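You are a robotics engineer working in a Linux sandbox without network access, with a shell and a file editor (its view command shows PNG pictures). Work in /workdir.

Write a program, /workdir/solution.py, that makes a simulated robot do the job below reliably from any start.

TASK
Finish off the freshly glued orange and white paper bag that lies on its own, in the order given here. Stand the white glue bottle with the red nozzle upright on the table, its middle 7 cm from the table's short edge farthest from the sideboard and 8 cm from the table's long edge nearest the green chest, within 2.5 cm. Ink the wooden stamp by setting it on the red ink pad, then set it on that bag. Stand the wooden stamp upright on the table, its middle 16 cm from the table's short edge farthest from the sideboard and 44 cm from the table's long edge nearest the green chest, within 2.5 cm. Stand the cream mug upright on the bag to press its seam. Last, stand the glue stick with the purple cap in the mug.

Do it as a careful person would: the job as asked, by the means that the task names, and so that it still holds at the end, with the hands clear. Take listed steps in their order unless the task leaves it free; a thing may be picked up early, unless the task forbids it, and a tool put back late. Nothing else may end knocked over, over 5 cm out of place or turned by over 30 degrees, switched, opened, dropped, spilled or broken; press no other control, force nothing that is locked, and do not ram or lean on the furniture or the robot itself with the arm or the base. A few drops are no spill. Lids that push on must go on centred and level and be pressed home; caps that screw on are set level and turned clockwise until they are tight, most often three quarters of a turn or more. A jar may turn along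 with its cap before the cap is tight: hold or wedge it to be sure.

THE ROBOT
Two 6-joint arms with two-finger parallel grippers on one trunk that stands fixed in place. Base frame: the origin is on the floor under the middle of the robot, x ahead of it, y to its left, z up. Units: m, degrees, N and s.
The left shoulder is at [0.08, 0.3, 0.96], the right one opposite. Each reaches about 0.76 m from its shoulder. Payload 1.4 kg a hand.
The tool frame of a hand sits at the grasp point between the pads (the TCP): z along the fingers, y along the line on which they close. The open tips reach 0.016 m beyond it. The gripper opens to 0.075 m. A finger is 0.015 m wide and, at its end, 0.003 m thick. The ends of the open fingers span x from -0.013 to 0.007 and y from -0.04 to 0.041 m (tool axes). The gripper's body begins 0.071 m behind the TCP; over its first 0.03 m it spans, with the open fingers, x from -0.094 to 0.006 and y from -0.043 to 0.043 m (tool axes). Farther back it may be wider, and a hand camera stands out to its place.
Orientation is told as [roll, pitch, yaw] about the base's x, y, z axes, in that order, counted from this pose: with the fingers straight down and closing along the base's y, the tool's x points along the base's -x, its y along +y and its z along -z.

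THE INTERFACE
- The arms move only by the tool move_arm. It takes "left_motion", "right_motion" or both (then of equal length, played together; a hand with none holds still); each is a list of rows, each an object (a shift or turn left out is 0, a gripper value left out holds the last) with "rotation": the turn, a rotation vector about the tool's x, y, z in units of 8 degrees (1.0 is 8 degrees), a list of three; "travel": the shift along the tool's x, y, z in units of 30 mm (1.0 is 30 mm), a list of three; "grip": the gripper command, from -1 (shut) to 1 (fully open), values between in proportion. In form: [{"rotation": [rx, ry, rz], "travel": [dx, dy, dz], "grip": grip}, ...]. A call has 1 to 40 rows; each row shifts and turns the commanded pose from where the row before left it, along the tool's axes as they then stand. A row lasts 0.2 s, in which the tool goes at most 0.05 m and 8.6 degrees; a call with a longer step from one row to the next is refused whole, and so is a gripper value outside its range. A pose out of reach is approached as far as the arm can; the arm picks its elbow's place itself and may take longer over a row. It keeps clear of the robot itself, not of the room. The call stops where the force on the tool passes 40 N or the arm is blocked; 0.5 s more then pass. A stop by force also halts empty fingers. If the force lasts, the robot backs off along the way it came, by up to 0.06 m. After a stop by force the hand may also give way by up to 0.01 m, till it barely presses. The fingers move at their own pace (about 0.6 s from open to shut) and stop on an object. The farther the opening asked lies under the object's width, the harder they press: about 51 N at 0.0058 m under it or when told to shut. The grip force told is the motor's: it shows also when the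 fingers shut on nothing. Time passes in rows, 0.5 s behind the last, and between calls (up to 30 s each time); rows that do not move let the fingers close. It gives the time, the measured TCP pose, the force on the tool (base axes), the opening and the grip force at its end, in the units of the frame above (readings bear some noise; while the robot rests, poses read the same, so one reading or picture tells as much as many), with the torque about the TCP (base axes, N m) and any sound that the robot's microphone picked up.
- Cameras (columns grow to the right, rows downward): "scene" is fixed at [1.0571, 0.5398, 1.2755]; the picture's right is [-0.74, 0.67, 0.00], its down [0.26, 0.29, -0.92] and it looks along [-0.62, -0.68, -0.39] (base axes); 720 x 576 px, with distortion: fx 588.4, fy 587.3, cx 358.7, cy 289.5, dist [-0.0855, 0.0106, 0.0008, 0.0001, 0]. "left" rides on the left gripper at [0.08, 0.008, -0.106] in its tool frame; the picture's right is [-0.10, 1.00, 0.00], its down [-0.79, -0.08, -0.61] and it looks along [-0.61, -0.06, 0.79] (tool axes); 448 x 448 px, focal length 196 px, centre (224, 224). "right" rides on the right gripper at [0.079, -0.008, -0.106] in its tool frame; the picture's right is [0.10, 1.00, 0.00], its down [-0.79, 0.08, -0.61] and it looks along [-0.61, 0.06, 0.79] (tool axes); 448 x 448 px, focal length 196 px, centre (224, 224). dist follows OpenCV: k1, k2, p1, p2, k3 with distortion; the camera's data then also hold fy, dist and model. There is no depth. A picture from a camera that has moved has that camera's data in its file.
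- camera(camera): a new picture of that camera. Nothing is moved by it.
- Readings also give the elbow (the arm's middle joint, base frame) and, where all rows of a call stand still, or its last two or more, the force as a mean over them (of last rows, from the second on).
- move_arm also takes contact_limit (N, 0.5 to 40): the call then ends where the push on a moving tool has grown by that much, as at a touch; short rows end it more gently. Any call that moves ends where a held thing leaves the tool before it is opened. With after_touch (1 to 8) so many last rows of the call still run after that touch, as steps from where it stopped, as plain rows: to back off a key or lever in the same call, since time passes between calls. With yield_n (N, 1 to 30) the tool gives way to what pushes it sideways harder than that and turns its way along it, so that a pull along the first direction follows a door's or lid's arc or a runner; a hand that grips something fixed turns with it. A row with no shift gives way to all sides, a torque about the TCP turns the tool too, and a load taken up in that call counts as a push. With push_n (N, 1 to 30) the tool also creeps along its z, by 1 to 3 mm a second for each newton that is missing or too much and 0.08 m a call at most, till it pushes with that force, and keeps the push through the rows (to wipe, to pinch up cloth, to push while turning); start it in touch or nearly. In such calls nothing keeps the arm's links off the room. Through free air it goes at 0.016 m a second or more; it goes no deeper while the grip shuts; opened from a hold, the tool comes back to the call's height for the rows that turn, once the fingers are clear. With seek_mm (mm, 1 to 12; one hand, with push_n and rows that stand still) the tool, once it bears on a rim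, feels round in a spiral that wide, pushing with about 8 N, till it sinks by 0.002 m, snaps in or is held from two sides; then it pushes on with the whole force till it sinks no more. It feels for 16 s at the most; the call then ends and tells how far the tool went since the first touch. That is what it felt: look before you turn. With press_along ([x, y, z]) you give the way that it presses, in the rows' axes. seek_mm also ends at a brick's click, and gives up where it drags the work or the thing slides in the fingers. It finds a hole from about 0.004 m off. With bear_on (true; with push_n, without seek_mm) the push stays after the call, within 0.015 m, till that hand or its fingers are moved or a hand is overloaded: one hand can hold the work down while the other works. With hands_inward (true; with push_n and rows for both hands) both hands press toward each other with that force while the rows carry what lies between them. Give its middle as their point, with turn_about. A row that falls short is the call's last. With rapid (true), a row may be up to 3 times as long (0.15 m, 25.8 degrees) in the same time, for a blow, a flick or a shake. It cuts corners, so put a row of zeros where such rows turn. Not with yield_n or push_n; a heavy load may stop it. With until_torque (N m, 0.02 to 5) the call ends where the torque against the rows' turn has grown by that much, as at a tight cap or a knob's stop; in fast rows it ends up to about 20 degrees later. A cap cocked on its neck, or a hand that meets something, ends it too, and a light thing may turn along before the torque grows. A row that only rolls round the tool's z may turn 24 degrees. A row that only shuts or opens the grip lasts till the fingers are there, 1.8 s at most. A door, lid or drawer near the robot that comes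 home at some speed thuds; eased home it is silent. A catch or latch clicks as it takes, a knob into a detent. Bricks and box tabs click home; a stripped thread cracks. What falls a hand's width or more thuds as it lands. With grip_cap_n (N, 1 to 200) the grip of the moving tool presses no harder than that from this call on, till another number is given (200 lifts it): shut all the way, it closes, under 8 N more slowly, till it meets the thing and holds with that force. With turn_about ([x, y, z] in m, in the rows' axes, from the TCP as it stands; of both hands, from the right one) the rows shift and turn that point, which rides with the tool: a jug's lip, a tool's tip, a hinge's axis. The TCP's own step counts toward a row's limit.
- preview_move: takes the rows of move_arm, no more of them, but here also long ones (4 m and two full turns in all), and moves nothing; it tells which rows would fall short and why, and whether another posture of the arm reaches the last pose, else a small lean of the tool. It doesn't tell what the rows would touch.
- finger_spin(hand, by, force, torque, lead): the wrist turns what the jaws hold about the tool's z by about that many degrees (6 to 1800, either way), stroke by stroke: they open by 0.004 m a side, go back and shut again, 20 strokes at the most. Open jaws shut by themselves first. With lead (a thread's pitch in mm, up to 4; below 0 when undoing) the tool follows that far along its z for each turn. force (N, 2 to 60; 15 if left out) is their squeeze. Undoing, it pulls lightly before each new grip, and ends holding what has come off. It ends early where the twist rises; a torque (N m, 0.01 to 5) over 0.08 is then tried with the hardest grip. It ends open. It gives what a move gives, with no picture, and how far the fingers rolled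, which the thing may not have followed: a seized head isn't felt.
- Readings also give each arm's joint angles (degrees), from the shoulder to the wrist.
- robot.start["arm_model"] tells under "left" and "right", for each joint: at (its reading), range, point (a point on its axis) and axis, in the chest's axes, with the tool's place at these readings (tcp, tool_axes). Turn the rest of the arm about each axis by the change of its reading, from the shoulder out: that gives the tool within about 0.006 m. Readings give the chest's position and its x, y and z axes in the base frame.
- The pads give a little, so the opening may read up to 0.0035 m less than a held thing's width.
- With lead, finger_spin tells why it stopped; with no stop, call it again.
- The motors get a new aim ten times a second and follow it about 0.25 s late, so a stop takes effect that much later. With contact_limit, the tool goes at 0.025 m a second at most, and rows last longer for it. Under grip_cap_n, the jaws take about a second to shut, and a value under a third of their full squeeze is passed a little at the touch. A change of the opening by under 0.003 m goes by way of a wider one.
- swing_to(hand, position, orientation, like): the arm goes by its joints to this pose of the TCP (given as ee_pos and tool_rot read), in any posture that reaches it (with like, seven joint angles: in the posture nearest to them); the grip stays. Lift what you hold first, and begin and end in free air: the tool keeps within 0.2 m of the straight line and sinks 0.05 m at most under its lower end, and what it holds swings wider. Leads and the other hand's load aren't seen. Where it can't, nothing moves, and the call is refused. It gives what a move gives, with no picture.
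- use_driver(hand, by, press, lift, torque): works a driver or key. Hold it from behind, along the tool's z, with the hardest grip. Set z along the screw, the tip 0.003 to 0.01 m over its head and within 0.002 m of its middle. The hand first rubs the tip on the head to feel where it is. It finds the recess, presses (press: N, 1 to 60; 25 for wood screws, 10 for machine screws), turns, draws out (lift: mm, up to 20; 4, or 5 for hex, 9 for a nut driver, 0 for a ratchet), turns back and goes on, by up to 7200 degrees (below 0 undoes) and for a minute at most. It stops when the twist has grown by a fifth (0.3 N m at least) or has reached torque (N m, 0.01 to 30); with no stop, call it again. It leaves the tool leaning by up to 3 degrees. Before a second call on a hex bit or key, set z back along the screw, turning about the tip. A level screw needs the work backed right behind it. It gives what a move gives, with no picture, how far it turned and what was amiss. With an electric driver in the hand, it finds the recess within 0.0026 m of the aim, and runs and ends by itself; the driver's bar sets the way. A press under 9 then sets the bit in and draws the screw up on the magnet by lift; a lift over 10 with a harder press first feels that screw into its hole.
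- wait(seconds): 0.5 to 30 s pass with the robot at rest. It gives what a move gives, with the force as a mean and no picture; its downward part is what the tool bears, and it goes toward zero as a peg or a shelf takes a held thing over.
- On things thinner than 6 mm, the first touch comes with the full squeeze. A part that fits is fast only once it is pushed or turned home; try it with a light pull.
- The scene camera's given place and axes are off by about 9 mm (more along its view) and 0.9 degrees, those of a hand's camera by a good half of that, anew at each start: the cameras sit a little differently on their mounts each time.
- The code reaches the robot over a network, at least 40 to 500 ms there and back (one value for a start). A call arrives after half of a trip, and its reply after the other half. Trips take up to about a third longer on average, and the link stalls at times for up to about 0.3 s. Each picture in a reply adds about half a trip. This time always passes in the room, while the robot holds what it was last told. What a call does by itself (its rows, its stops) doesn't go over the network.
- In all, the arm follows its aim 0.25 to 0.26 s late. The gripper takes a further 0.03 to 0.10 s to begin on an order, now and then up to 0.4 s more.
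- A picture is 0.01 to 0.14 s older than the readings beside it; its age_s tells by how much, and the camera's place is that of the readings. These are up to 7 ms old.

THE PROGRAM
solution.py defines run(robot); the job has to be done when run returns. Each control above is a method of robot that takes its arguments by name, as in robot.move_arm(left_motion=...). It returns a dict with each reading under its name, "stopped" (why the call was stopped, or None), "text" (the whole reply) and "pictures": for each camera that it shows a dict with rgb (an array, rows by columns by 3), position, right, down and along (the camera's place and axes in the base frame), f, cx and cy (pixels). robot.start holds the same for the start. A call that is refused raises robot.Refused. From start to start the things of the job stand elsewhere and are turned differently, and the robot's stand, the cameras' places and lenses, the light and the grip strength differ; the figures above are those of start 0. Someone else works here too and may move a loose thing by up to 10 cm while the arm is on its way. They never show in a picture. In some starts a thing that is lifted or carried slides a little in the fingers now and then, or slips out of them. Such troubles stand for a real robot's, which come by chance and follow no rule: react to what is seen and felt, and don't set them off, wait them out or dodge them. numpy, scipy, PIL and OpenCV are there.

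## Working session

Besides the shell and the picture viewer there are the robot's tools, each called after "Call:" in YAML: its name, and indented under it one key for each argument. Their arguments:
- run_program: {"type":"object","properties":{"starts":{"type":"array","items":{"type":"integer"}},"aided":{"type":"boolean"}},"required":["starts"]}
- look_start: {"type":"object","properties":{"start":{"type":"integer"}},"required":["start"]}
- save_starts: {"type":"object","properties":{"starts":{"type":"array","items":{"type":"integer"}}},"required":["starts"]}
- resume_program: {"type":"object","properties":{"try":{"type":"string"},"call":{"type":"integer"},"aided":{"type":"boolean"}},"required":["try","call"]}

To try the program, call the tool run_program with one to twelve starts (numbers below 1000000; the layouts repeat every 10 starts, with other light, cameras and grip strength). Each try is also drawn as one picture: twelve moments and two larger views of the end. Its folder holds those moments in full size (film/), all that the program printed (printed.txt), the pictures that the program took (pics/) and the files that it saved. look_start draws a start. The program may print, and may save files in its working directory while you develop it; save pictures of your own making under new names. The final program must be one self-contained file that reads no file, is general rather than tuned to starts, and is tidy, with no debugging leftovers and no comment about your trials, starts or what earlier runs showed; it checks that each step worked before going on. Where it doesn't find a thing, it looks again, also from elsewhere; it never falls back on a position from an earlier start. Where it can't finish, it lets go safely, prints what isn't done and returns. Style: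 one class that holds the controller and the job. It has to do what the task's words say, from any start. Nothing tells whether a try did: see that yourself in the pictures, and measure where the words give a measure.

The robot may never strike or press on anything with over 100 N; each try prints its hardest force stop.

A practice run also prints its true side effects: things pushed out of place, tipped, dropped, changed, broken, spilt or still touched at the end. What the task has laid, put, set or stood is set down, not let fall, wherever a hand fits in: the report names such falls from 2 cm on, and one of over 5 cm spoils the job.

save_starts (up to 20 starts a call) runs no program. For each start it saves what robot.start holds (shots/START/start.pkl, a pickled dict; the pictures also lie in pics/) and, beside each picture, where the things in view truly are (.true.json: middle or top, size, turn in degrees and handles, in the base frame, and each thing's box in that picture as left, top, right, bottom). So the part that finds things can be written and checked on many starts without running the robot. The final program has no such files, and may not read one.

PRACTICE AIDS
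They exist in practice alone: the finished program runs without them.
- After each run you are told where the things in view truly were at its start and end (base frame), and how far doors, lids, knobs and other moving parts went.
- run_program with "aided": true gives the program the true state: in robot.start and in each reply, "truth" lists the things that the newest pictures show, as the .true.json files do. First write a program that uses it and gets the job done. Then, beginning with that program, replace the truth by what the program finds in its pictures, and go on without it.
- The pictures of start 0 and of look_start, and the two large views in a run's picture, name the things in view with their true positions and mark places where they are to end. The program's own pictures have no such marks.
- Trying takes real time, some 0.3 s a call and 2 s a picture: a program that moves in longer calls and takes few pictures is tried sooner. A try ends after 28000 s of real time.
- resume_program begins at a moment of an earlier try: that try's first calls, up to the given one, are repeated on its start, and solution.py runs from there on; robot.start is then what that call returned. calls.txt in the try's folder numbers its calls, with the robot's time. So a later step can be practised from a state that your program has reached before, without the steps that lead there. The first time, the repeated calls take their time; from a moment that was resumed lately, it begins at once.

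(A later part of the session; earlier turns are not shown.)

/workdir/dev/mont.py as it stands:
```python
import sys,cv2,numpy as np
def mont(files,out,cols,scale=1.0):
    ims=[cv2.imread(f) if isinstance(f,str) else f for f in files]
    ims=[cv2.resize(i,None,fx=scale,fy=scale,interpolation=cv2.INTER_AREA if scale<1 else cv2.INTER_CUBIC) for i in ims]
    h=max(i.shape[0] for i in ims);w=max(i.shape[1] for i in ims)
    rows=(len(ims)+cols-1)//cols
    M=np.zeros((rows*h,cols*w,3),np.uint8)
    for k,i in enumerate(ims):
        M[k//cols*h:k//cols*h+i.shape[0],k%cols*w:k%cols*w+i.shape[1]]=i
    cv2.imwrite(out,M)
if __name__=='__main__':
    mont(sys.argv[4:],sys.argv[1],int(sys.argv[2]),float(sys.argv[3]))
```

View /workdir/dev/a.png

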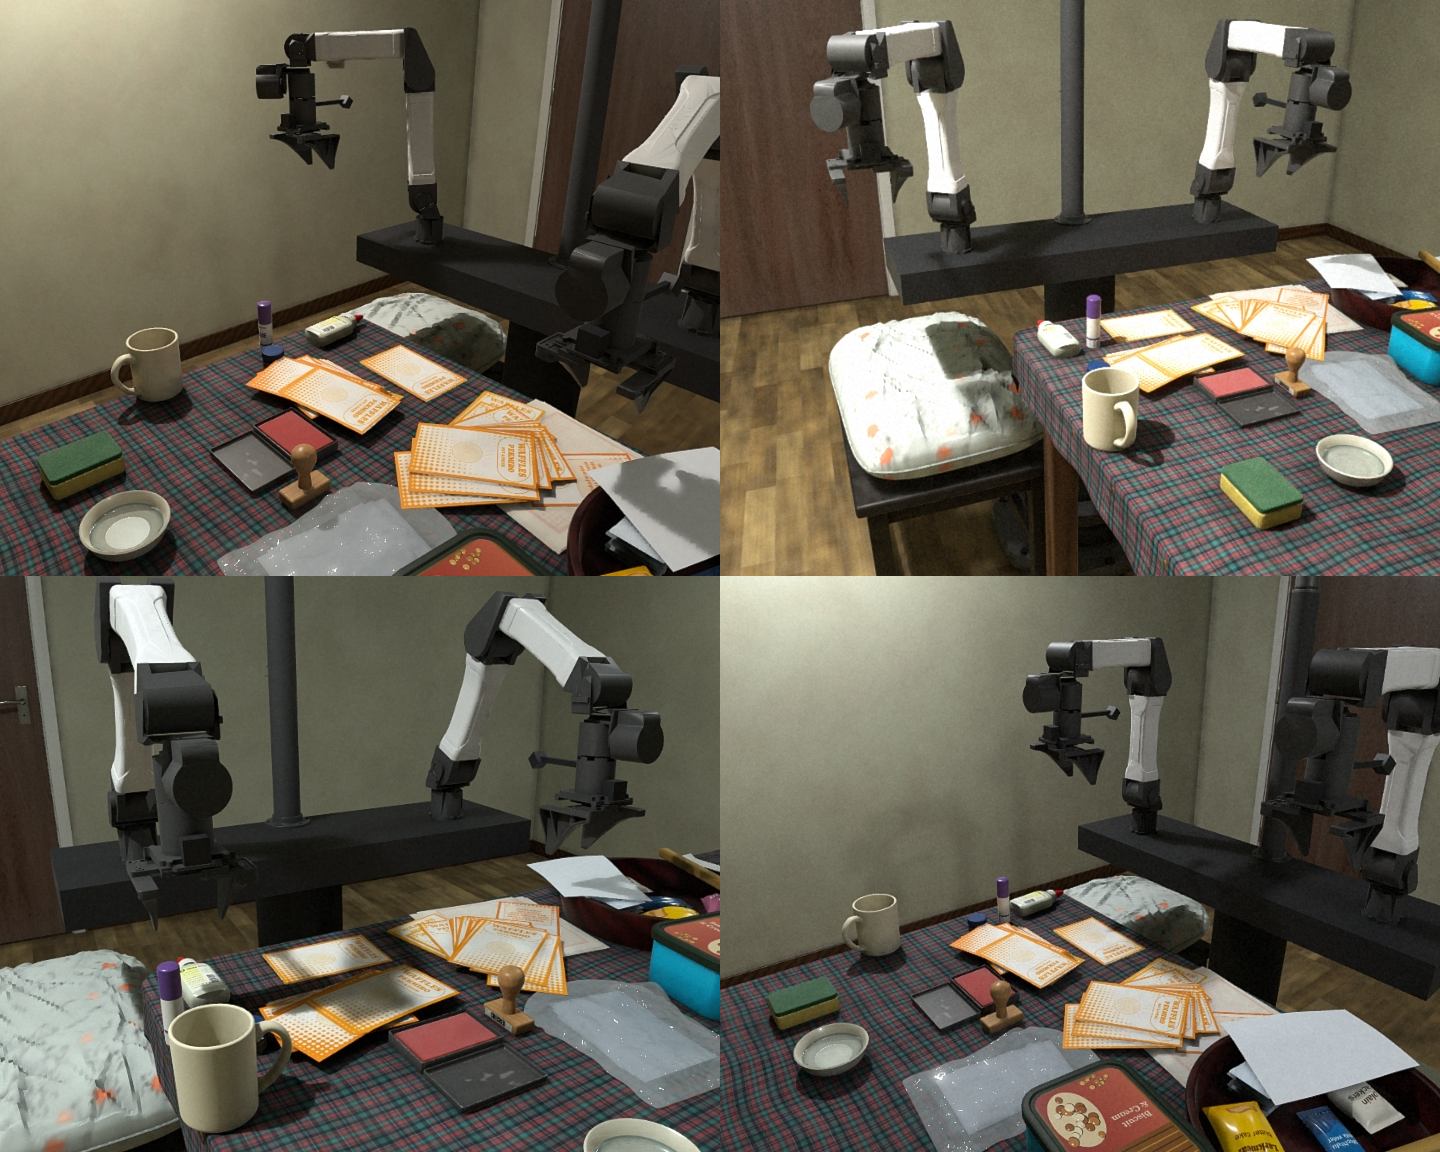

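View /workdir/dev/b.png

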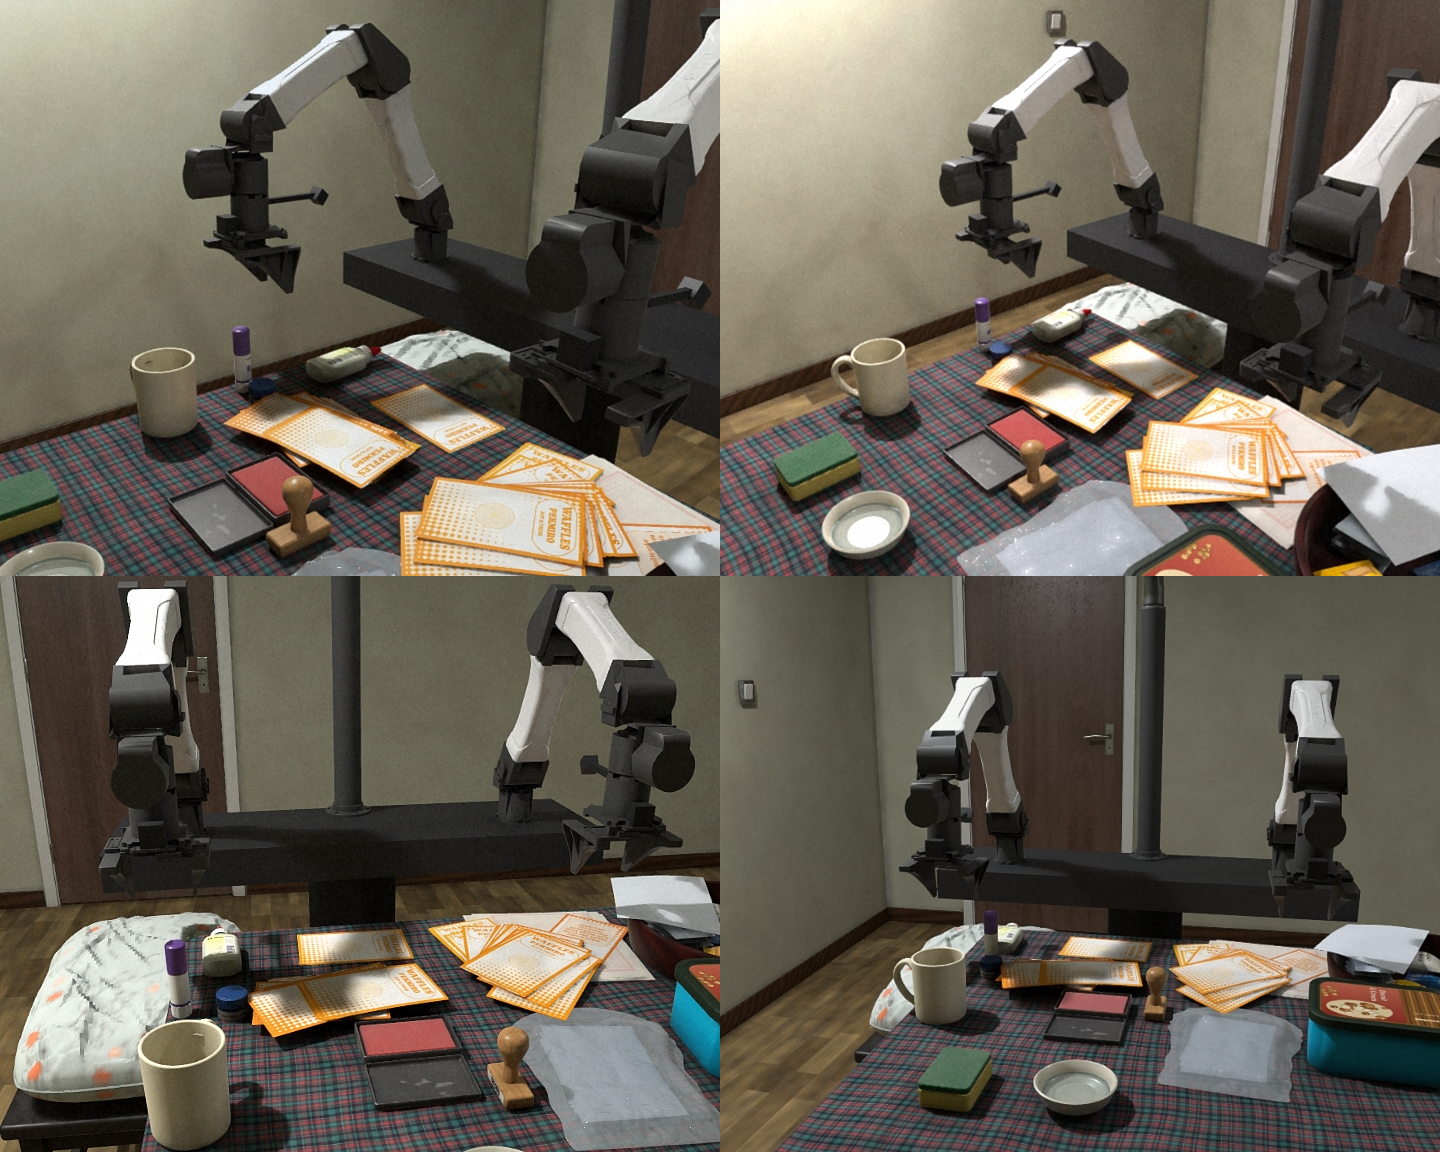

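View /workdir/dev/c.png

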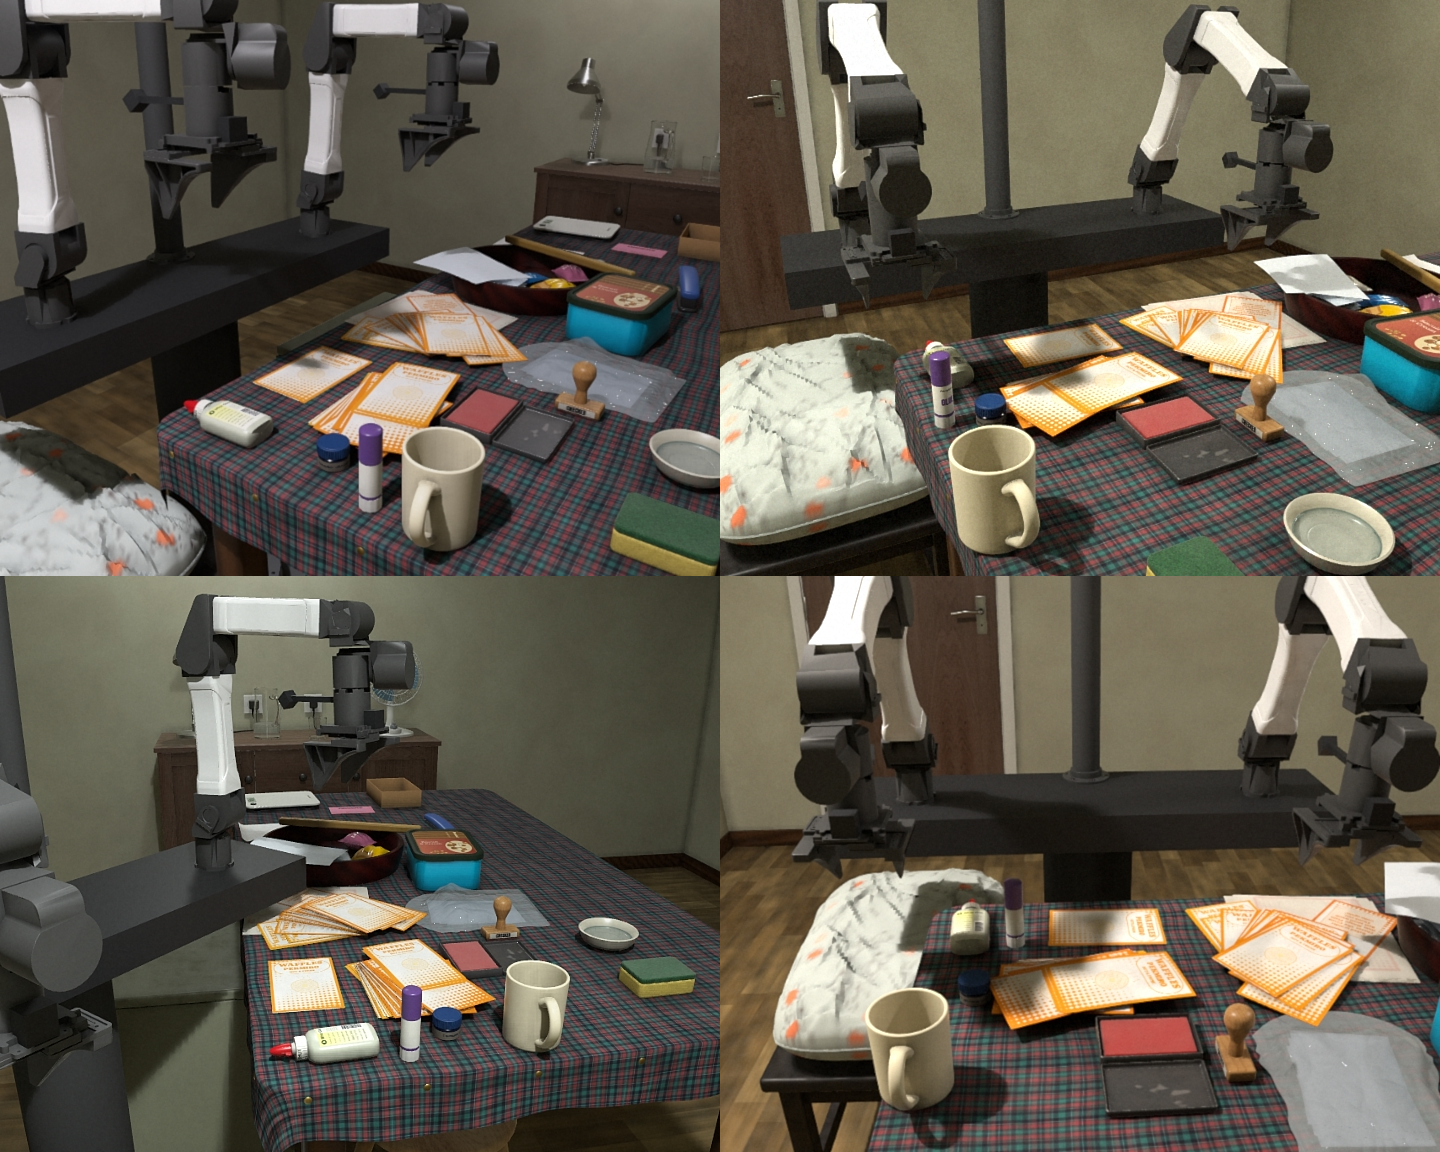

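```bash
cd /workdir; python3 dev/mont.py dev/a.png 3 1.1 shots/{3,7,9}/pics/000_right.png shots/{1,2,11}/pics/000_left.png
```

```text
(no output)
```

View /workdir/dev/a.png

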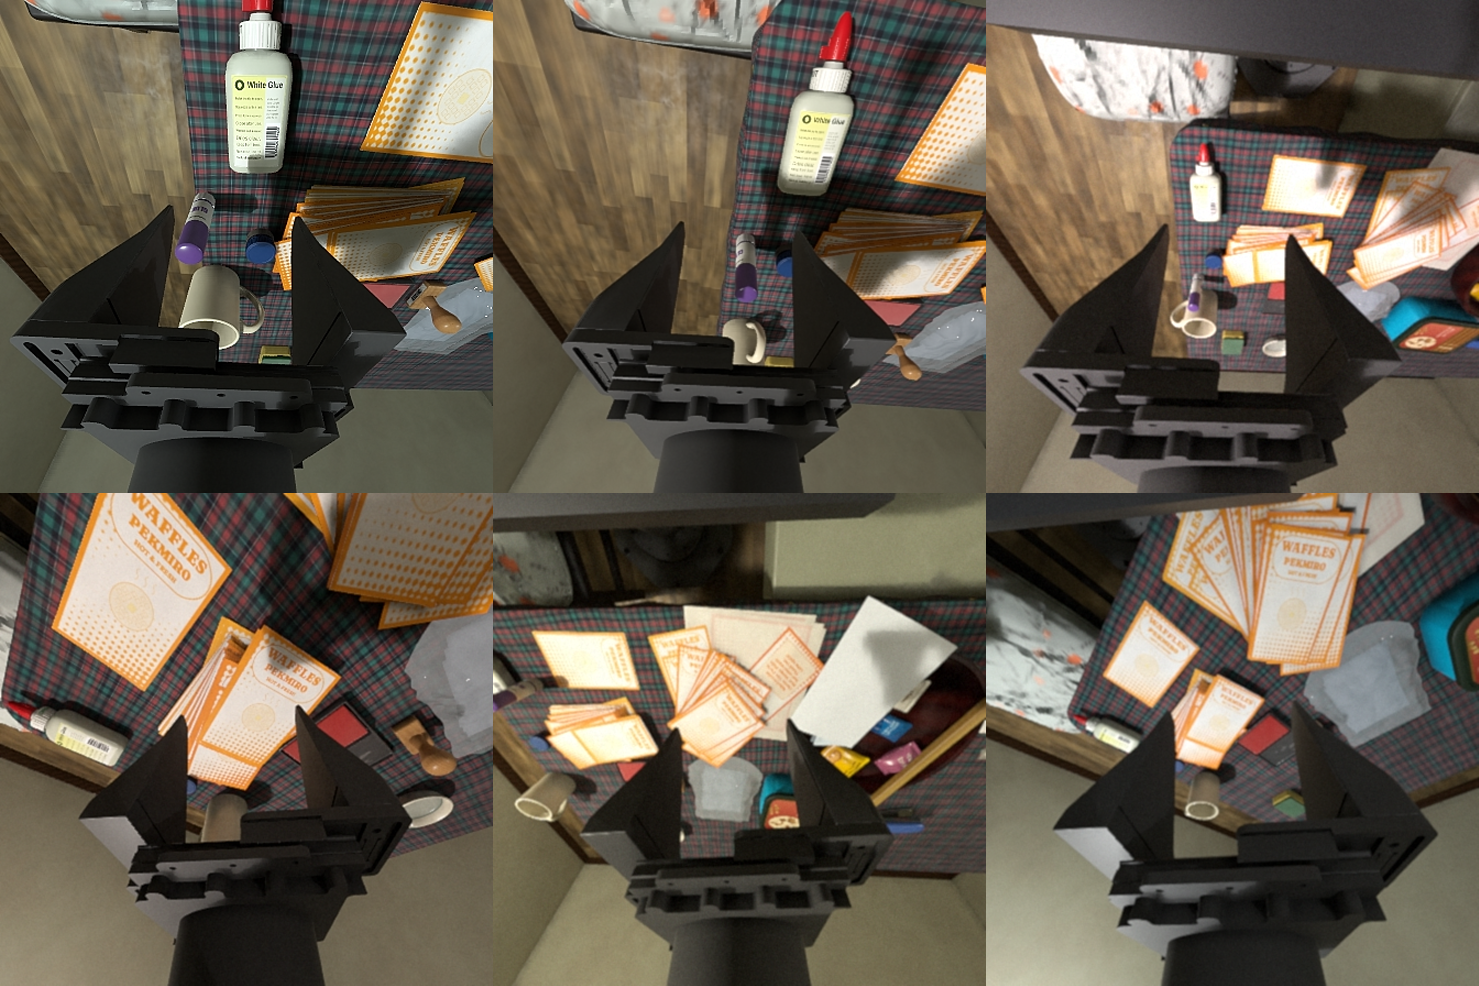

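```bash
cd /workdir; cat > dev/lib.py <<'E'
import numpy as np,cv2,pickle,json
from scipy.spatial.transform import Rotation as Rot
def load(s): return pickle.load(open(f'/workdir/shots/{s}/start.pkl','rb'))
def truth(s):
    return {t['name']:t for t in json.load(open(f'/workdir/shots/{s}/pics/000_scene.true.json'))['things']}
def Rz(a): c,s=np.cos(a),np.sin(a); return np.array([[c,-s,0],[s,c,0],[0,0,1]])
def table(s):
    t=truth(s)['ink pad']; yaw=np.radians(t['yaw']+90); R=Rz(yaw)
    o=np.array(t['top'])-R@np.array([0.363,0.287,0.014])
    return o,R
class Cam:
    def __init__(s,p):
        s.p=np.array(p['position'],float); R=np.array([p['right'],p['down'],p['along']],float).T
        u,_,v=np.linalg.svd(R); s.R=u@v
        s.f=p['f']; s.fy=p.get('fy',s.f); s.cx=p['cx']; s.cy=p['cy']; s.d=np.array(p.get('dist',[0]*5),float); s.rgb=p.get('rgb')
    def proj(s,X):
        q=(np.asarray(X)-s.p)@s.R; z=np.maximum(q[...,2],1e-4); x=q[...,0]/z;y=q[...,1]/z
        r=np.minimum(x*x+y*y,2); k1,k2,p1,p2,k3=s.d; g=1+k1*r+k2*r*r+k3*r**3
        return np.stack([s.f*(x*g+2*p1*x*y+p2*(r+2*x*x))+s.cx, s.fy*(y*g+p1*(r+2*y*y)+2*p2*x*y)+s.cy],-1)
def ortho(c,o,R,x0,x1,y0,y1,res,z=0):
    X,Y=np.meshgrid(np.arange(x0,x1,res),np.arange(y0,y1,res),indexing='ij')
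    P=np.stack([X,Y,np.full_like(X,z)],-1)@R.T+o
    uv=c.proj(P).astype(np.float32)-0.5
    return cv2.remap(np.ascontiguousarray(c.rgb),uv[...,0],uv[...,1],cv2.INTER_CUBIC)
E
python3 - <<'E'
import sys; sys.path.insert(0,'dev')
from lib import *; from mont import mont
ims=[]
for s,c in [(3,'right'),(7,'right'),(1,'left'),(9,'scene'),(12,'scene'),(0,'scene')]:
    st=load(s); o,R=table(s); cam=Cam(st['pictures'][c])
    print(s,o,cam.f,cam.cx,cam.cy,cam.d)
    im=ortho(cam,o,R,-0.05,0.55,-0.05,0.45,0.001)[...,::-1].copy()
    cv2.line(im,(50,50),(50,600),(0,255,255),1);cv2.line(im,(50,50),(500,50),(0,255,255),1)
    b=(np.array(truth(s)['folded bag blank']['corners'])-o)@R
    cv2.polylines(im,[np.int32((b[:,[1,0]]+.05)*1000)],True,(0,255,0),1)
    ims.append(im)
mont(ims,'dev/a.png',3)
E
```

```text
3 [ 0.24 -0.36  0.75] 195.5 224.0 224.0 [0. 0. 0. 0. 0.]
7 [ 0.24 -0.31  0.75] 195.5 224.0 224.0 [0. 0. 0. 0. 0.]
1 [ 0.45925988 -0.04861941  0.75      ] 195.5 224.0 224.0 [0. 0. 0. 0. 0.]
9 [ 0.24 -0.31  0.75] 631.3 358.7 289.5 [-0.0855  0.0106  0.0008  0.0001  0.    ]
12 [ 0.24 -0.26  0.75] 709.0 358.7 289.5 [-0.0855  0.0106  0.0008  0.0001  0.    ]
0 [ 0.29 -0.31  0.75] 588.4 358.7 289.5 [-0.0855  0.0106  0.0008  0.0001  0.    ]
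```

View /workdir/dev/a.png

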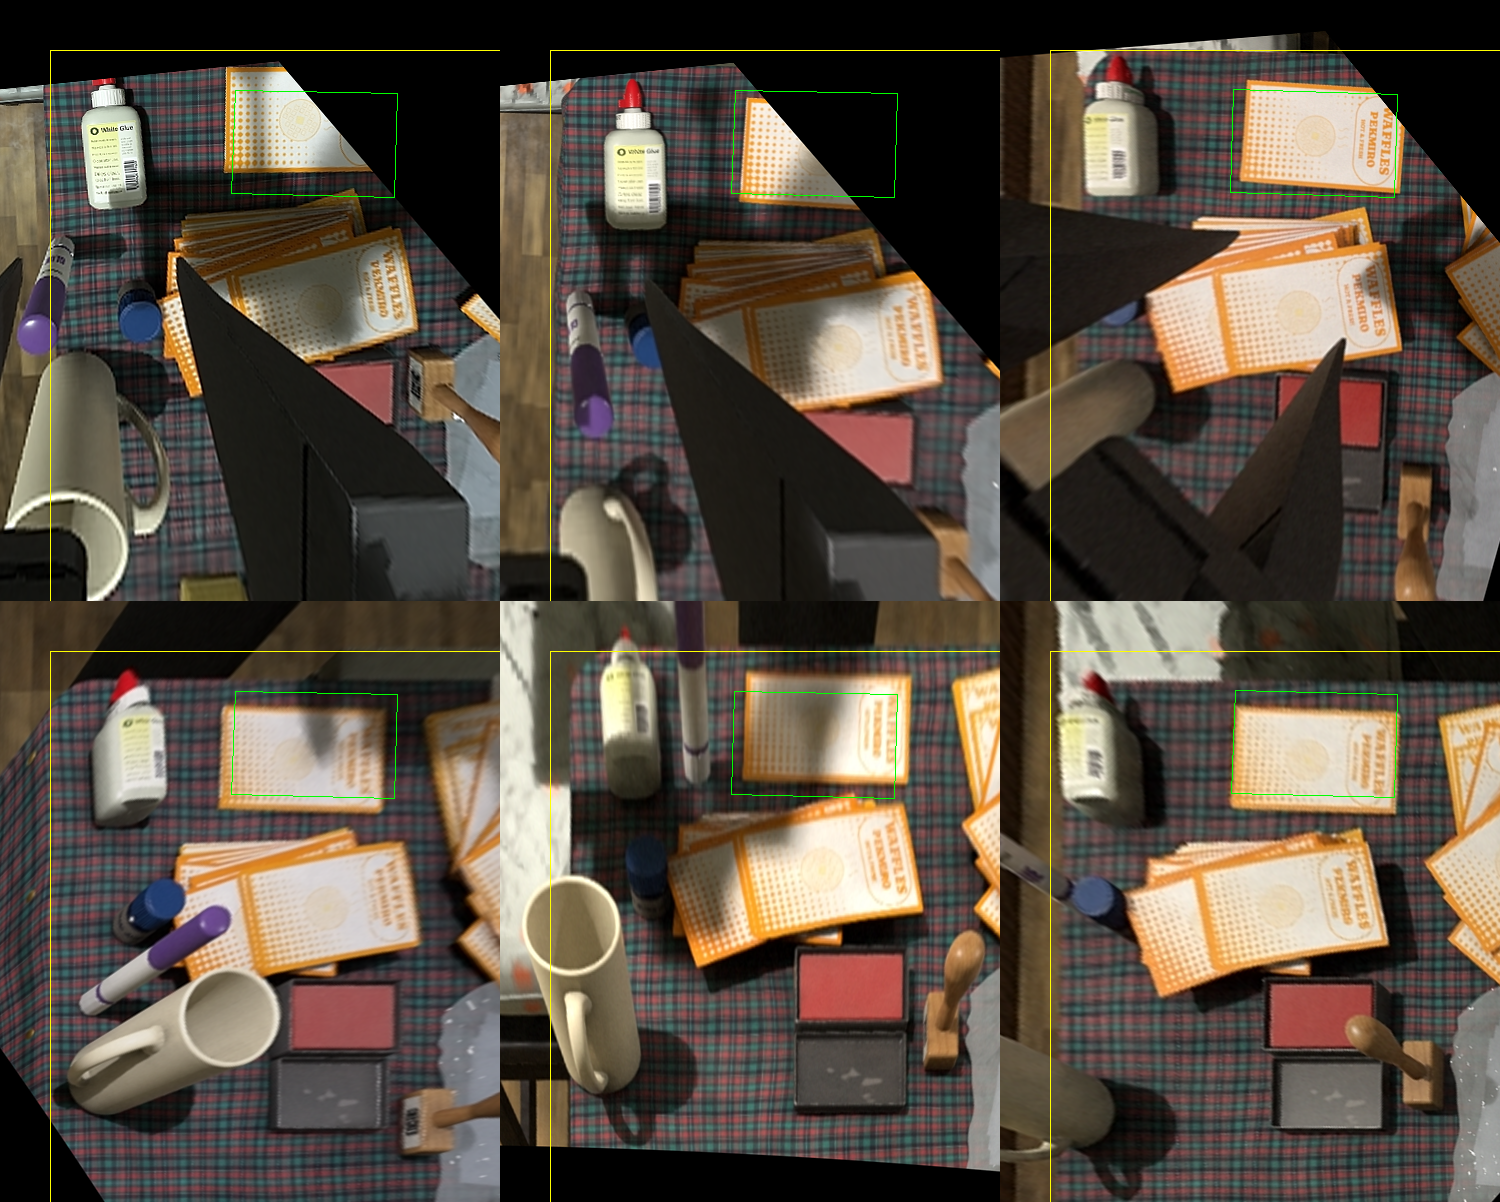

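```bash
cd /workdir; cat > solution.py <<'E'
import numpy as np, pickle, time, os
from scipy.spatial.transform import Rotation as Rot
R0=np.diag([-1.,1,-1])
def rpy(a): return Rot.from_euler('xyz',a,degrees=True).as_matrix()@R0
def run(robot):
    log=[]
    def keep(tag,r,extra=None):
        d={k:v for k,v in r.items() if k!='pictures'}
        d['pictures']={c:dict(p) for c,p in r.get('pictures',{}).items()}
        d['tag']=tag; d['extra']=extra
        log.append(d); return r
    r=keep('start',robot.start)
    print(os.cpu_count(), os.getcwd())
    cmd={h:(np.array(r[h+'_ee_pos']),rpy(r[h+'_tool_rot'])) for h in('left','right')}
    def go(h,p,R,grip=None):
        p0,Ra=cmd[h]; rv=Rot.from_matrix(Ra.T@R).as_rotvec()
        n=int(max(np.linalg.norm(p-p0)/0.03,np.degrees(np.linalg.norm(rv))/7,1))+1
        rows=[]
        for i in range(n):
            Ri=Ra@Rot.from_rotvec(rv*i/n).as_matrix()
            row={'travel':list(Ri.T@(p-p0)/n/0.03),'rotation':list(np.degrees(rv)/n/8)}
            if grip is not None: row['grip']=grip
            rows.append(row)
        r=robot.move_arm(**{h+'_motion':rows}); cmd[h]=(p,R)
        e=np.array(r[h+'_ee_pos'])-p; er=np.degrees(Rot.from_matrix(rpy(r[h+'_tool_rot'])@R.T).as_rotvec())
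        print(h,round(r['t'],1),p,'err',np.round(e*1000,1),np.round(er,1),r[h+'_force'],r[h+'_joint angles'],r['stopped'],list(r['pictures']))
        return keep(h,r,(p,R))
    r=go('right',np.array([.36,-.25,.92]),rpy([0,0,0])); print(r['text'])
    for i in range(3): go('right',*cmd['right'])
    r=keep('wait',robot.wait(seconds=1)); print(r['text'])
    r=keep('cam',robot.camera(camera='left')); print(r['text'])
    for p,a in [((.36,-.25,.86),(0,0,0)),((.33,-.15,.86),(0,0,0)),((.33,-.15,.86),(0,0,45)),((.33,-.15,.86),(0,0,90)),((.35,-.1,.9),(0,-20,30)),((.35,-.1,.9),(0,20,30)),((.35,-.1,.9),(30,0,30)),((.35,-.1,.9),(-30,0,30)),
        ((.45,-.1,.92),(0,-20,0)),((.55,-.1,.92),(0,-30,10)),((.65,-.1,.92),(0,-45,15)),((.68,-.12,.88),(0,-50,15)),((.68,-.2,.94),(0,-50,0)),((.55,-.2,.96),(0,-30,0)),((.45,-.1,1.0),(0,-10,0)),((.40,-.1,1.05),(0,0,0)),((.36,-.25,.92),(0,0,0))]:
        go('right',np.array(p),rpy(a))
    for g in (0,-1,1): go('right',*cmd['right'],grip=g); keep('w',robot.wait(seconds=1)); keep('right',robot.camera(camera='right'))
    go('right',np.array([.25,-.45,1.0]),rpy([0,0,0]))
    for p,a in [((.4,.2,.95),(0,0,0)),((.35,.05,.9),(0,0,-40)),((.55,.1,.92),(0,-30,-20)),((.65,.05,.9),(0,-45,-20)),((.4,.2,1.0),(0,0,0))]:
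        go('left',np.array(p),rpy(a))
    r=robot.preview_move(right_motion=[{'travel':[-20,0,0]}]); print(r)
    pickle.dump(log,open('log.pkl','wb'))
E
```

```text
(no output)
```

Call:
run_program:
  starts: [7]
  aided: true

```text
start 7: the program ran to its end; ended at 73 s after 39 calls; force stops 0; side effects: none; picture: runs/003_start7/film.png
truly, at the start (base frame, m): glue bottle middle [0.353, -0.238, 0.765], turned -87.0 degrees; rubber stamp middle [0.704, 0.064, 0.789], turned 0.0 degrees; ink pad top [0.603, -0.023, 0.764], turned -90.0 degrees; folded bag blank middle [0.329, -0.047, 0.751], its own corners [[0.298, 0.037, 0.751], [0.295, -0.112, 0.751], [0.28, -0.125, 0.751], [0.284, 0.038, 0.751]], 49% lying open; mug middle [0.689, -0.252, 0.797], turned 162.0 degrees; glue stick middle [0.49, -0.283, 0.798], turned -23.0 degrees; pressed-flat bag blank middle [0.372, 0.299, 0.754], its own corners [[0.467, 0.281, 0.754], [0.348, 0.393, 0.754], [0.277, 0.317, 0.754], [0.397, 0.206, 0.754]], 100% lying open; printed sheet middle [0.38, 0.256, 0.752], its own corners [[0.283, 0.377, 0.752], [0.252, 0.17, 0.752], [0.477, 0.136, 0.752], [0.508, 0.343, 0.751]], 100% lying open; printed sheet middle [0.376, 0.252, 0.753], its own corners [[0.276, 0.371, 0.753], [0.25, 0.162, 0.753], [0.476, 0.134, 0.753], [0.502, 0.343, 0.753]], 100% lying open; printed sheet middle [0.375, 0.254, 0.753], its own corners [[0.276, 0.372, 0.753], [0.248, 0.164, 0.753], [0.474, 0.135, 0.752], [0.502, 0.343, 0.752]], 100% lying open; printed sheet middle [0.378, 0.251, 0.752], its own corners [[0.277, 0.369, 0.752], [0.253, 0.16, 0.752], [0.479, 0.134, 0.752], [0.503, 0.343, 0.752]], 100% lying open; drink sachet middle [0.441, 0.414, 0.798], turned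 -91.0 degrees; printed sheet middle [0.369, 0.244, 0.75], its own corners [[0.264, 0.358, 0.75], [0.247, 0.149, 0.75], [0.474, 0.131, 0.75], [0.491, 0.34, 0.75]], 100% lying open; drink sachet middle [0.44, 0.412, 0.789], turned -94.0 degrees; plain sheet middle [0.363, 0.433, 0.808], its own corners [[0.238, 0.411, 0.797], [0.427, 0.322, 0.811], [0.489, 0.455, 0.799], [0.299, 0.544, 0.812]], 100% lying open; pressed-flat bag blank middle [0.42, 0.206, 0.761], its own corners [[0.324, 0.213, 0.763], [0.455, 0.117, 0.762], [0.516, 0.2, 0.757], [0.385, 0.296, 0.758]], 100% lying open
truly, at the end (base frame, m): glue bottle middle [0.353, -0.238, 0.765], turned -87.0 degrees; rubber stamp middle [0.704, 0.064, 0.789], turned 0.0 degrees; ink pad top [0.603, -0.023, 0.764], turned -90.0 degrees; folded bag blank middle [0.329, -0.047, 0.751], its own corners [[0.298, 0.037, 0.751], [0.295, -0.112, 0.751], [0.28, -0.125, 0.751], [0.284, 0.038, 0.751]], 49% lying open; mug middle [0.689, -0.252, 0.797], turned 162.0 degrees; glue stick middle [0.49, -0.283, 0.798], turned -23.0 degrees; pressed-flat bag blank middle [0.448, 0.177, 0.768], its own corners [[0.357, 0.211, 0.77], [0.455, 0.081, 0.768], [0.538, 0.143, 0.763], [0.44, 0.273, 0.766]], 100% lying open; top blank of the fanned pile middle [0.452, 0.174, 0.769], its own corners [[0.377, 0.225, 0.771], [0.462, 0.102, 0.769], [0.458, 0.082, 0.77], [0.366, 0.217, 0.772]], 52% lying open; pressed-flat bag blank middle [0.446, 0.191, 0.766], its own corners [[0.354, 0.219, 0.768], [0.46, 0.096, 0.766], [0.538, 0.163, 0.76], [0.432, 0.287, 0.763]], 100% lying open; pressed-flat bag blank middle [0.428, 0.192, 0.763], its own corners [[0.333, 0.209, 0.764], [0.452, 0.099, 0.764], [0.522, 0.174, 0.758], [0.403, 0.285, 0.76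]], 100% lying open; pressed-flat bag blank middle [0.42, 0.206, 0.761], its own corners [[0.324, 0.213, 0.763], [0.455, 0.117, 0.762], [0.516, 0.2, 0.757], [0.385, 0.296, 0.758]], 100% lying open; pressed-flat bag blank middle [0.412, 0.193, 0.761], its own corners [[0.317, 0.207, 0.762], [0.44, 0.1, 0.762], [0.507, 0.178, 0.757], [0.384, 0.285, 0.757]], 100% lying open; pressed-flat bag blank middle [0.44, 0.185, 0.764], its own corners [[0.345, 0.203, 0.766], [0.464, 0.092, 0.764], [0.534, 0.167, 0.758], [0.416, 0.278, 0.762]], 100% lying open; pressed-flat bag blank middle [0.409, 0.189, 0.76], its own corners [[0.313, 0.193, 0.761], [0.447, 0.101, 0.761], [0.505, 0.185, 0.756], [0.371, 0.278, 0.757]], 100% lying open; pressed-flat bag blank middle [0.41, 0.186, 0.759], its own corners [[0.313, 0.187, 0.76], [0.45, 0.098, 0.759], [0.506, 0.184, 0.755], [0.369, 0.273, 0.756]], 100% lying open; pressed-flat bag blank middle [0.41, 0.183, 0.758], its own corners [[0.314, 0.18, 0.759], [0.454, 0.098, 0.758], [0.506, 0.187, 0.754], [0.366, 0.269, 0.755]], 100% lying open
truly, parts that move: glue nozzle turns from 0 (shut) to 180 (open) degrees: -0 at the start, -0 to -0 on the way, -0 at the end
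g blank', 'centre': [0.446, 0.191, 0.766], 'corners': [[0.538, 0.163, 0.76], [0.432, 0.287, 0.763], [0.354, 0.219, 0.768], [0.46, 0.096, 0.766]], 'top_z': 0.769, 'own_corners': [[0.354, 0.219, 0.768], [0.46, 0.096, 0.766], [0.538, 0.163, 0.76], [0.432, 0.287, 0.763]], 'lies_open': 1.0}, {'name': 'pressed-flat bag blank', 'centre': [0.428, 0.192, 0.763], 'corners': [[0.522, 0.174, 0.758], [0.403, 0.285, 0.76], [0.333, 0.209, 0.764], [0.452, 0.099, 0.764]], 'top_z': 0.766, 'own_corners': [[0.333, 0.209, 0.764], [0.452, 0.099, 0.764], [0.522, 0.174, 0.758], [0.403, 0.285, 0.76]], 'lies_open': 1.0}, {'name': 'pressed-flat bag blank', 'centre': [0.42, 0.206, 0.761], 'corners': [[0.516, 0.2, 0.757], [0.385, 0.296, 0.758], [0.324, 0.213, 0.763], [0.455, 0.117, 0.762]], 'top_z': 0.764, 'own_corners': [[0.324, 0.213, 0.763], [0.455, 0.117, 0.762], [0.516, 0.2, 0.757], [0.385, 0.296, 0.758]], 'lies_open': 1.0}, {'name': 'pressed-flat bag blank', 'centre': [0.412, 0.193, 0.761], 'corners': [[0.507, 0.178, 0.757], [0.384, 0.285, 0.757], [0.317, 0.207, 0.762], [0.44, 0.1, 0.762]], 'top_z': 0.764, 'own_corners': [[0.317, 0.207, 0.762], [0.44, 0.1, 0.762], [0.507, 0.178, 0.757], [0.384, 0.285, 0.757]], 'lies_open': 1.0}, {'name': 'pressed-flat bag blank', 'centre': [0.44, 0.185, 0.764], 'corners': [[0.534, 0.167, 0.758], [0.416, 0.278, 0.762], [0.345, 0.203, 0.766], [0.464, 0.092, 0.764]], 'top_z': 0.767, 'own_corners': [[0.345, 0.203, 0.766], [0.464, 0.092, 0.764], [0.534, 0.167, 0.758], [0.416, 0.278, 0.762]], 'lies_open': 1.0}, {'name': 'pressed-flat bag blank', 'centre': [0.409, 0.189, 0.76], 'corners': [[0.505, 0.185, 0.756], [0.371, 0.278, 0.757], [0.313, 0.193, 0.761], [0.447, 0.101, 0.761]], 'top_z': 0.762, 'own_corners': [[0.313, 0.193, 0.761], [0.447, 0.101, 0.761], [0.505, 0.185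, 0.756], [0.371, 0.278, 0.757]], 'lies_open': 1.0}, {'name': 'pressed-flat bag blank', 'centre': [0.41, 0.186, 0.759], 'corners': [[0.506, 0.184, 0.755], [0.369, 0.273, 0.756], [0.313, 0.187, 0.76], [0.45, 0.098, 0.759]], 'top_z': 0.761, 'own_corners': [[0.313, 0.187, 0.76], [0.45, 0.098, 0.759], [0.506, 0.184, 0.755], [0.369, 0.273, 0.756]], 'lies_open': 1.0}, {'name': 'pressed-flat bag blank', 'centre': [0.41, 0.183, 0.758], 'corners': [[0.506, 0.187, 0.754], [0.366, 0.269, 0.755], [0.314, 0.18, 0.759], [0.454, 0.098, 0.758]], 'top_z': 0.76, 'own_corners': [[0.314, 0.18, 0.759], [0.454, 0.098, 0.758], [0.506, 0.187, 0.754], [0.366, 0.269, 0.755]], 'lies_open': 1.0}], 'pictures': {}}
```

```bash
cd /workdir; ls runs/003_start7 | head; ls runs/003_start7/pics | wc -l; cut -c1-260 runs/003_start7/printed.txt | grep -v '^left_\|^chest' | head -90
```

```text
calls.txt
film
film.png
log.pkl
pics
printed.txt
solution.py
14
2 /workdir/runs/003_start7
right 1.4 [ 0.36 -0.25  0.92] err [ 1.7 -0.4 -3.9] [0.2 0.2 0.3] [7.2, -1.0, 0.9] [8.1, 18.4, 0.0, 97.7, 63.9, 89.8, 7.8] None []
t: 1.4
right_ee_pos: [0.3617, -0.2504, 0.9161]
right_tool_rot: [0.2, 0.2, 0.3]
right_force: [7.2, -1.0, 0.9]
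right_ft_torque: [0.04, 0.03, 0.05]
right_grip_width: 0.0751
right_finger_force: 0.1
right_joint angles: [8.1, 18.4, 0.0, 97.7, 63.9, 89.8, 7.8]
right_elbow: [0.162, -0.285, 1.21]
right joints allow a turn about the tool's z of: [110.0, -130.0]
right 2.8 [ 0.36 -0.25  0.92] err [ 1.3 -0.3 -4.2] [0.2 0.3 0.3] [4.1, -0.7, 0.6] [8.1, 18.5, 0.0, 97.8, 64.0, 89.7, 7.8] None []
right 4.2 [ 0.36 -0.25  0.92] err [ 1.3 -0.3 -4.2] [0.2 0.3 0.3] [3.2, -0.2, 0.1] [8.1, 18.5, 0.0, 97.8, 64.0, 89.7, 7.8] None []
right 5.7 [ 0.36 -0.25  0.92] err [ 1.2 -0.3 -4.2] [0.2 0.3 0.3] [3.9, 0.0, 0.4] [8.1, 18.4, 0.0, 97.8, 64.0, 89.7, 7.8] None []
t: 7.7
right_ee_pos: [0.361, -0.2503, 0.9157]
right_tool_rot: [0.2, 0.3, 0.3]
right_force: [3.4, -0.1, 0.5]
right_mean force: [3.69, -0.23, 0.3]
right_ft_torque: [0.06, -0.04, 0.05]
right_grip_width: 0.0751
right_finger_force: 0.2
right_joint angles: [8.1, 18.4, 0.0, 97.8, 64.0, 89.7, 7.8]
right_elbow: [0.1619, -0.2851, 1.21]
taken
right 10.0 [ 0.36 -0.25  0.86] err [0.8 0.  2.8] [ 0.3 -0.5  0.4] [-0.7, -1.4, 3.8] [8.2, 21.3, 0.0, 106.5, 51.8, 89.8, 7.8] None []
right 11.8 [ 0.33 -0.15  0.86] err [-1.7  0.1  2.2] [0.4 0.1 0.4] [-5.3, -2.8, -0.5] [25.5, 21.4, 0.0, 106.6, 52.0, 89.6, 25.2] None []
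right 14.3 [ 0.33 -0.15  0.86] err [ 2.1 -0.1  1.3] [ 0.2 -0.1 -0.8] [2.1, 0.7, 0.8] [30.7, 22.7, 0.0, 104.9, 52.3, 89.9, -13.6] None []
right 16.7 [ 0.33 -0.15  0.86] err [ 1.4  0.4 -2. ] [-0.3  0.2 -0.9] [5.0, 2.8, 0.0] [35.6, 19.7, 0.0, 110.0, 50.6, 90.1, -53.5] None []
right 19.6 [ 0.35 -0.1   0.9 ] err [-1.   0.6 -3.4] [-0.3  0.9  0.4] [2.3, 1.6, -0.3] [34.9, 12.1, 0.0, 110.1, 38.7, 91.3, 4.3] None []
right 21.8 [ 0.35 -0.1   0.9 ] err [-1.2 -0.1  1.2] [ 1.3 -3.3  0.1] [-8.2, -3.9, -1.2] [33.9, 46.1, 0.0, 63.1, 87.3, 89.4, 3.8] None []
right 24.1 [ 0.35 -0.1   0.9 ] err [-0.2 -0.4 -4.5] [ 0.8 -2.1 -0.1] [4.4, 2.5, 0.4] [22.1, 30.5, 0.0, 89.8, 61.9, 60.4, -9.1] None []
right 26.9 [ 0.35 -0.1   0.9 ] err [-1.4 -1.8  0.5] [ 2.  -2.4  0. ] [-1.0, -3.2, -1.4] [45.8, 32.8, 0.0, 84.9, 68.1, 119.1, 18.2] None []
right 29.3 [ 0.45 -0.1   0.92] err [-3.5 -0.2  0.6] [ 0.7 -2.2  0.6] [1.3, 0.9, 0.9] [28.5, 26.8, 0.0, 84.9, 48.2, 99.7, 26.3] None []
right 31.2 [ 0.55 -0.1   0.92] err [-6.5 -0.6 10.1] [ 1.1 -2.4 -0.3] [-8.5, -3.2, -0.9] [23.6, 37.4, 0.0, 69.4, 41.2, 96.9, 12.0] None []
right 33.0 [ 0.65 -0.1   0.92] err [-5.2  0.6 16. ] [ 1.5 -2.4 -0.2] [-11.8, -4.1, -1.6] [19.5, 48.6, 0.0, 56.1, 27.7, 93.0, 3.8] None []
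right 34.5 [ 0.68 -0.12  0.88] err [ 0.7  1.7 22.2] [ 1.8 -3.2 -0.5] [-5.6, -1.6, 2.2] [16.4, 52.9, 0.0, 59.8, 13.8, 91.0, 1.9] None []
right 36.3 [ 0.68 -0.2   0.94] err [-2.2  1.7  1. ] [ 1.4 -2.1  0.5] [-4.4, -1.9, -1.8] [10.8, 46.9, 0.0, 60.6, 20.7, 97.2, 7.4] None []
right 38.3 [ 0.55 -0.2   0.96] err [ 1.8 -3.9  0.4] [ 1.3 -2.8 -0.1] [7.9, 1.0, 1.2] [12.0, 31.1, 0.0, 72.5, 44.0, 95.5, 10.8] None []
right 40.3 [ 0.45 -0.1   1.  ] err [-4.  -5.6  6.3] [ 1.2 -3.3  0. ] [0.1, -0.2, 0.4] [26.1, 37.1, 0.0, 48.1, 82.3, 94.8, 25.6] None []
right 41.6 [ 0.4  -0.1   1.05] err [ 34.4  -6.  -34.4] [  1.3 -10.8  -0.2] [-3.9, -4.1, -3.6] [26.2, 38.1, 0.0, 44.3, 87.4, 93.6, 26.1] None []
right 44.0 [ 0.36 -0.25  0.92] err [ 55.1   0.  -46.8] [ 1.1 -9.9 -0.4] [4.5, 1.1, 0.4] [7.2, 22.9, 0.0, 100.8, 46.4, 90.2, 7.6] None []
right 45.8 [ 0.36 -0.25  0.92] err [ 55.   -0.2 -46.7] [ 1.1 -9.9 -0.2] [3.8, 0.7, 0.4] [7.2, 22.8, 0.0, 100.8, 46.4, 90.2, 7.4] None []
right 50.2 [ 0.36 -0.25  0.92] err [ 54.8  -0.3 -46.6] [ 1.1 -9.9 -0.3] [4.4, 1.1, -0.2] [7.2, 22.8, 0.0, 100.9, 46.4, 90.2, 7.4] None []
right 54.8 [ 0.36 -0.25  0.92] err [ 54.5  -0.2 -46.6] [ 1.1 -9.9 -0.2] [4.0, 1.2, 0.4] [7.2, 22.7, 0.0, 100.9, 46.4, 90.2, 7.4] None []
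right 60.5 [ 0.25 -0.45  1.  ] err [ 40.5   0.2 -72.8] [ 1.5 -9.7 -0.5] [0.3, 1.3, -1.4] [-32.2, 3.0, 0.0, 112.6, 57.0, 83.5, -31.4] None []
left 62.6 [0.4  0.2  0.95] err [-1.3  3.3  1.9] [-0.2 -0.5 -0.1] [-6.5, 2.7, -2.7] [14.2, 27.1, 0.0, 77.2, 75.2, 89.9, 14.1] None []
left 64.8 [0.35 0.05 0.9 ] err [-2.1  0.9  4.5] [-0.2  0.1  0.4] [-1.9, 2.4, 0.4] [40.7, 35.6, 0.0, 74.9, 69.4, 89.8, 1.0] None []
left 67.2 [0.55 0.1  0.92] err [-0.2 -0.9  4.5] [ 0.1 -0.3 -0.6] [5.9, -3.0, 2.3] [22.5, 41.2, 0.0, 63.5, 45.0, 91.2, 1.6] None []
left 69.0 [0.65 0.05 0.9 ] err [0.  0.8 6.8] [ 0.  -0.3 -0.1] [4.2, -1.2, 0.9] [23.4, 60.2, 0.0, 40.0, 34.5, 92.4, 2.2] None []
left 72.2 [0.4 0.2 1. ] err [ 1.5 -0.4 -1.8] [ 0.3 -0.2 -0.6] [8.1, -2.3, 2.6] [14.8, 29.6, 0.0, 62.9, 87.3, 90.3, 14.2] None []
{'stopped': None, 'text': 'right hand would fall short: row 1 (row 1: joint 4 at its end (1 is at the shoulder); short by 0.39 m and 0.0 degrees; no clear posture reaches the last pose from here)', 'right hand would fall short': 'row 1 (row 1: joint 4 at its e
```

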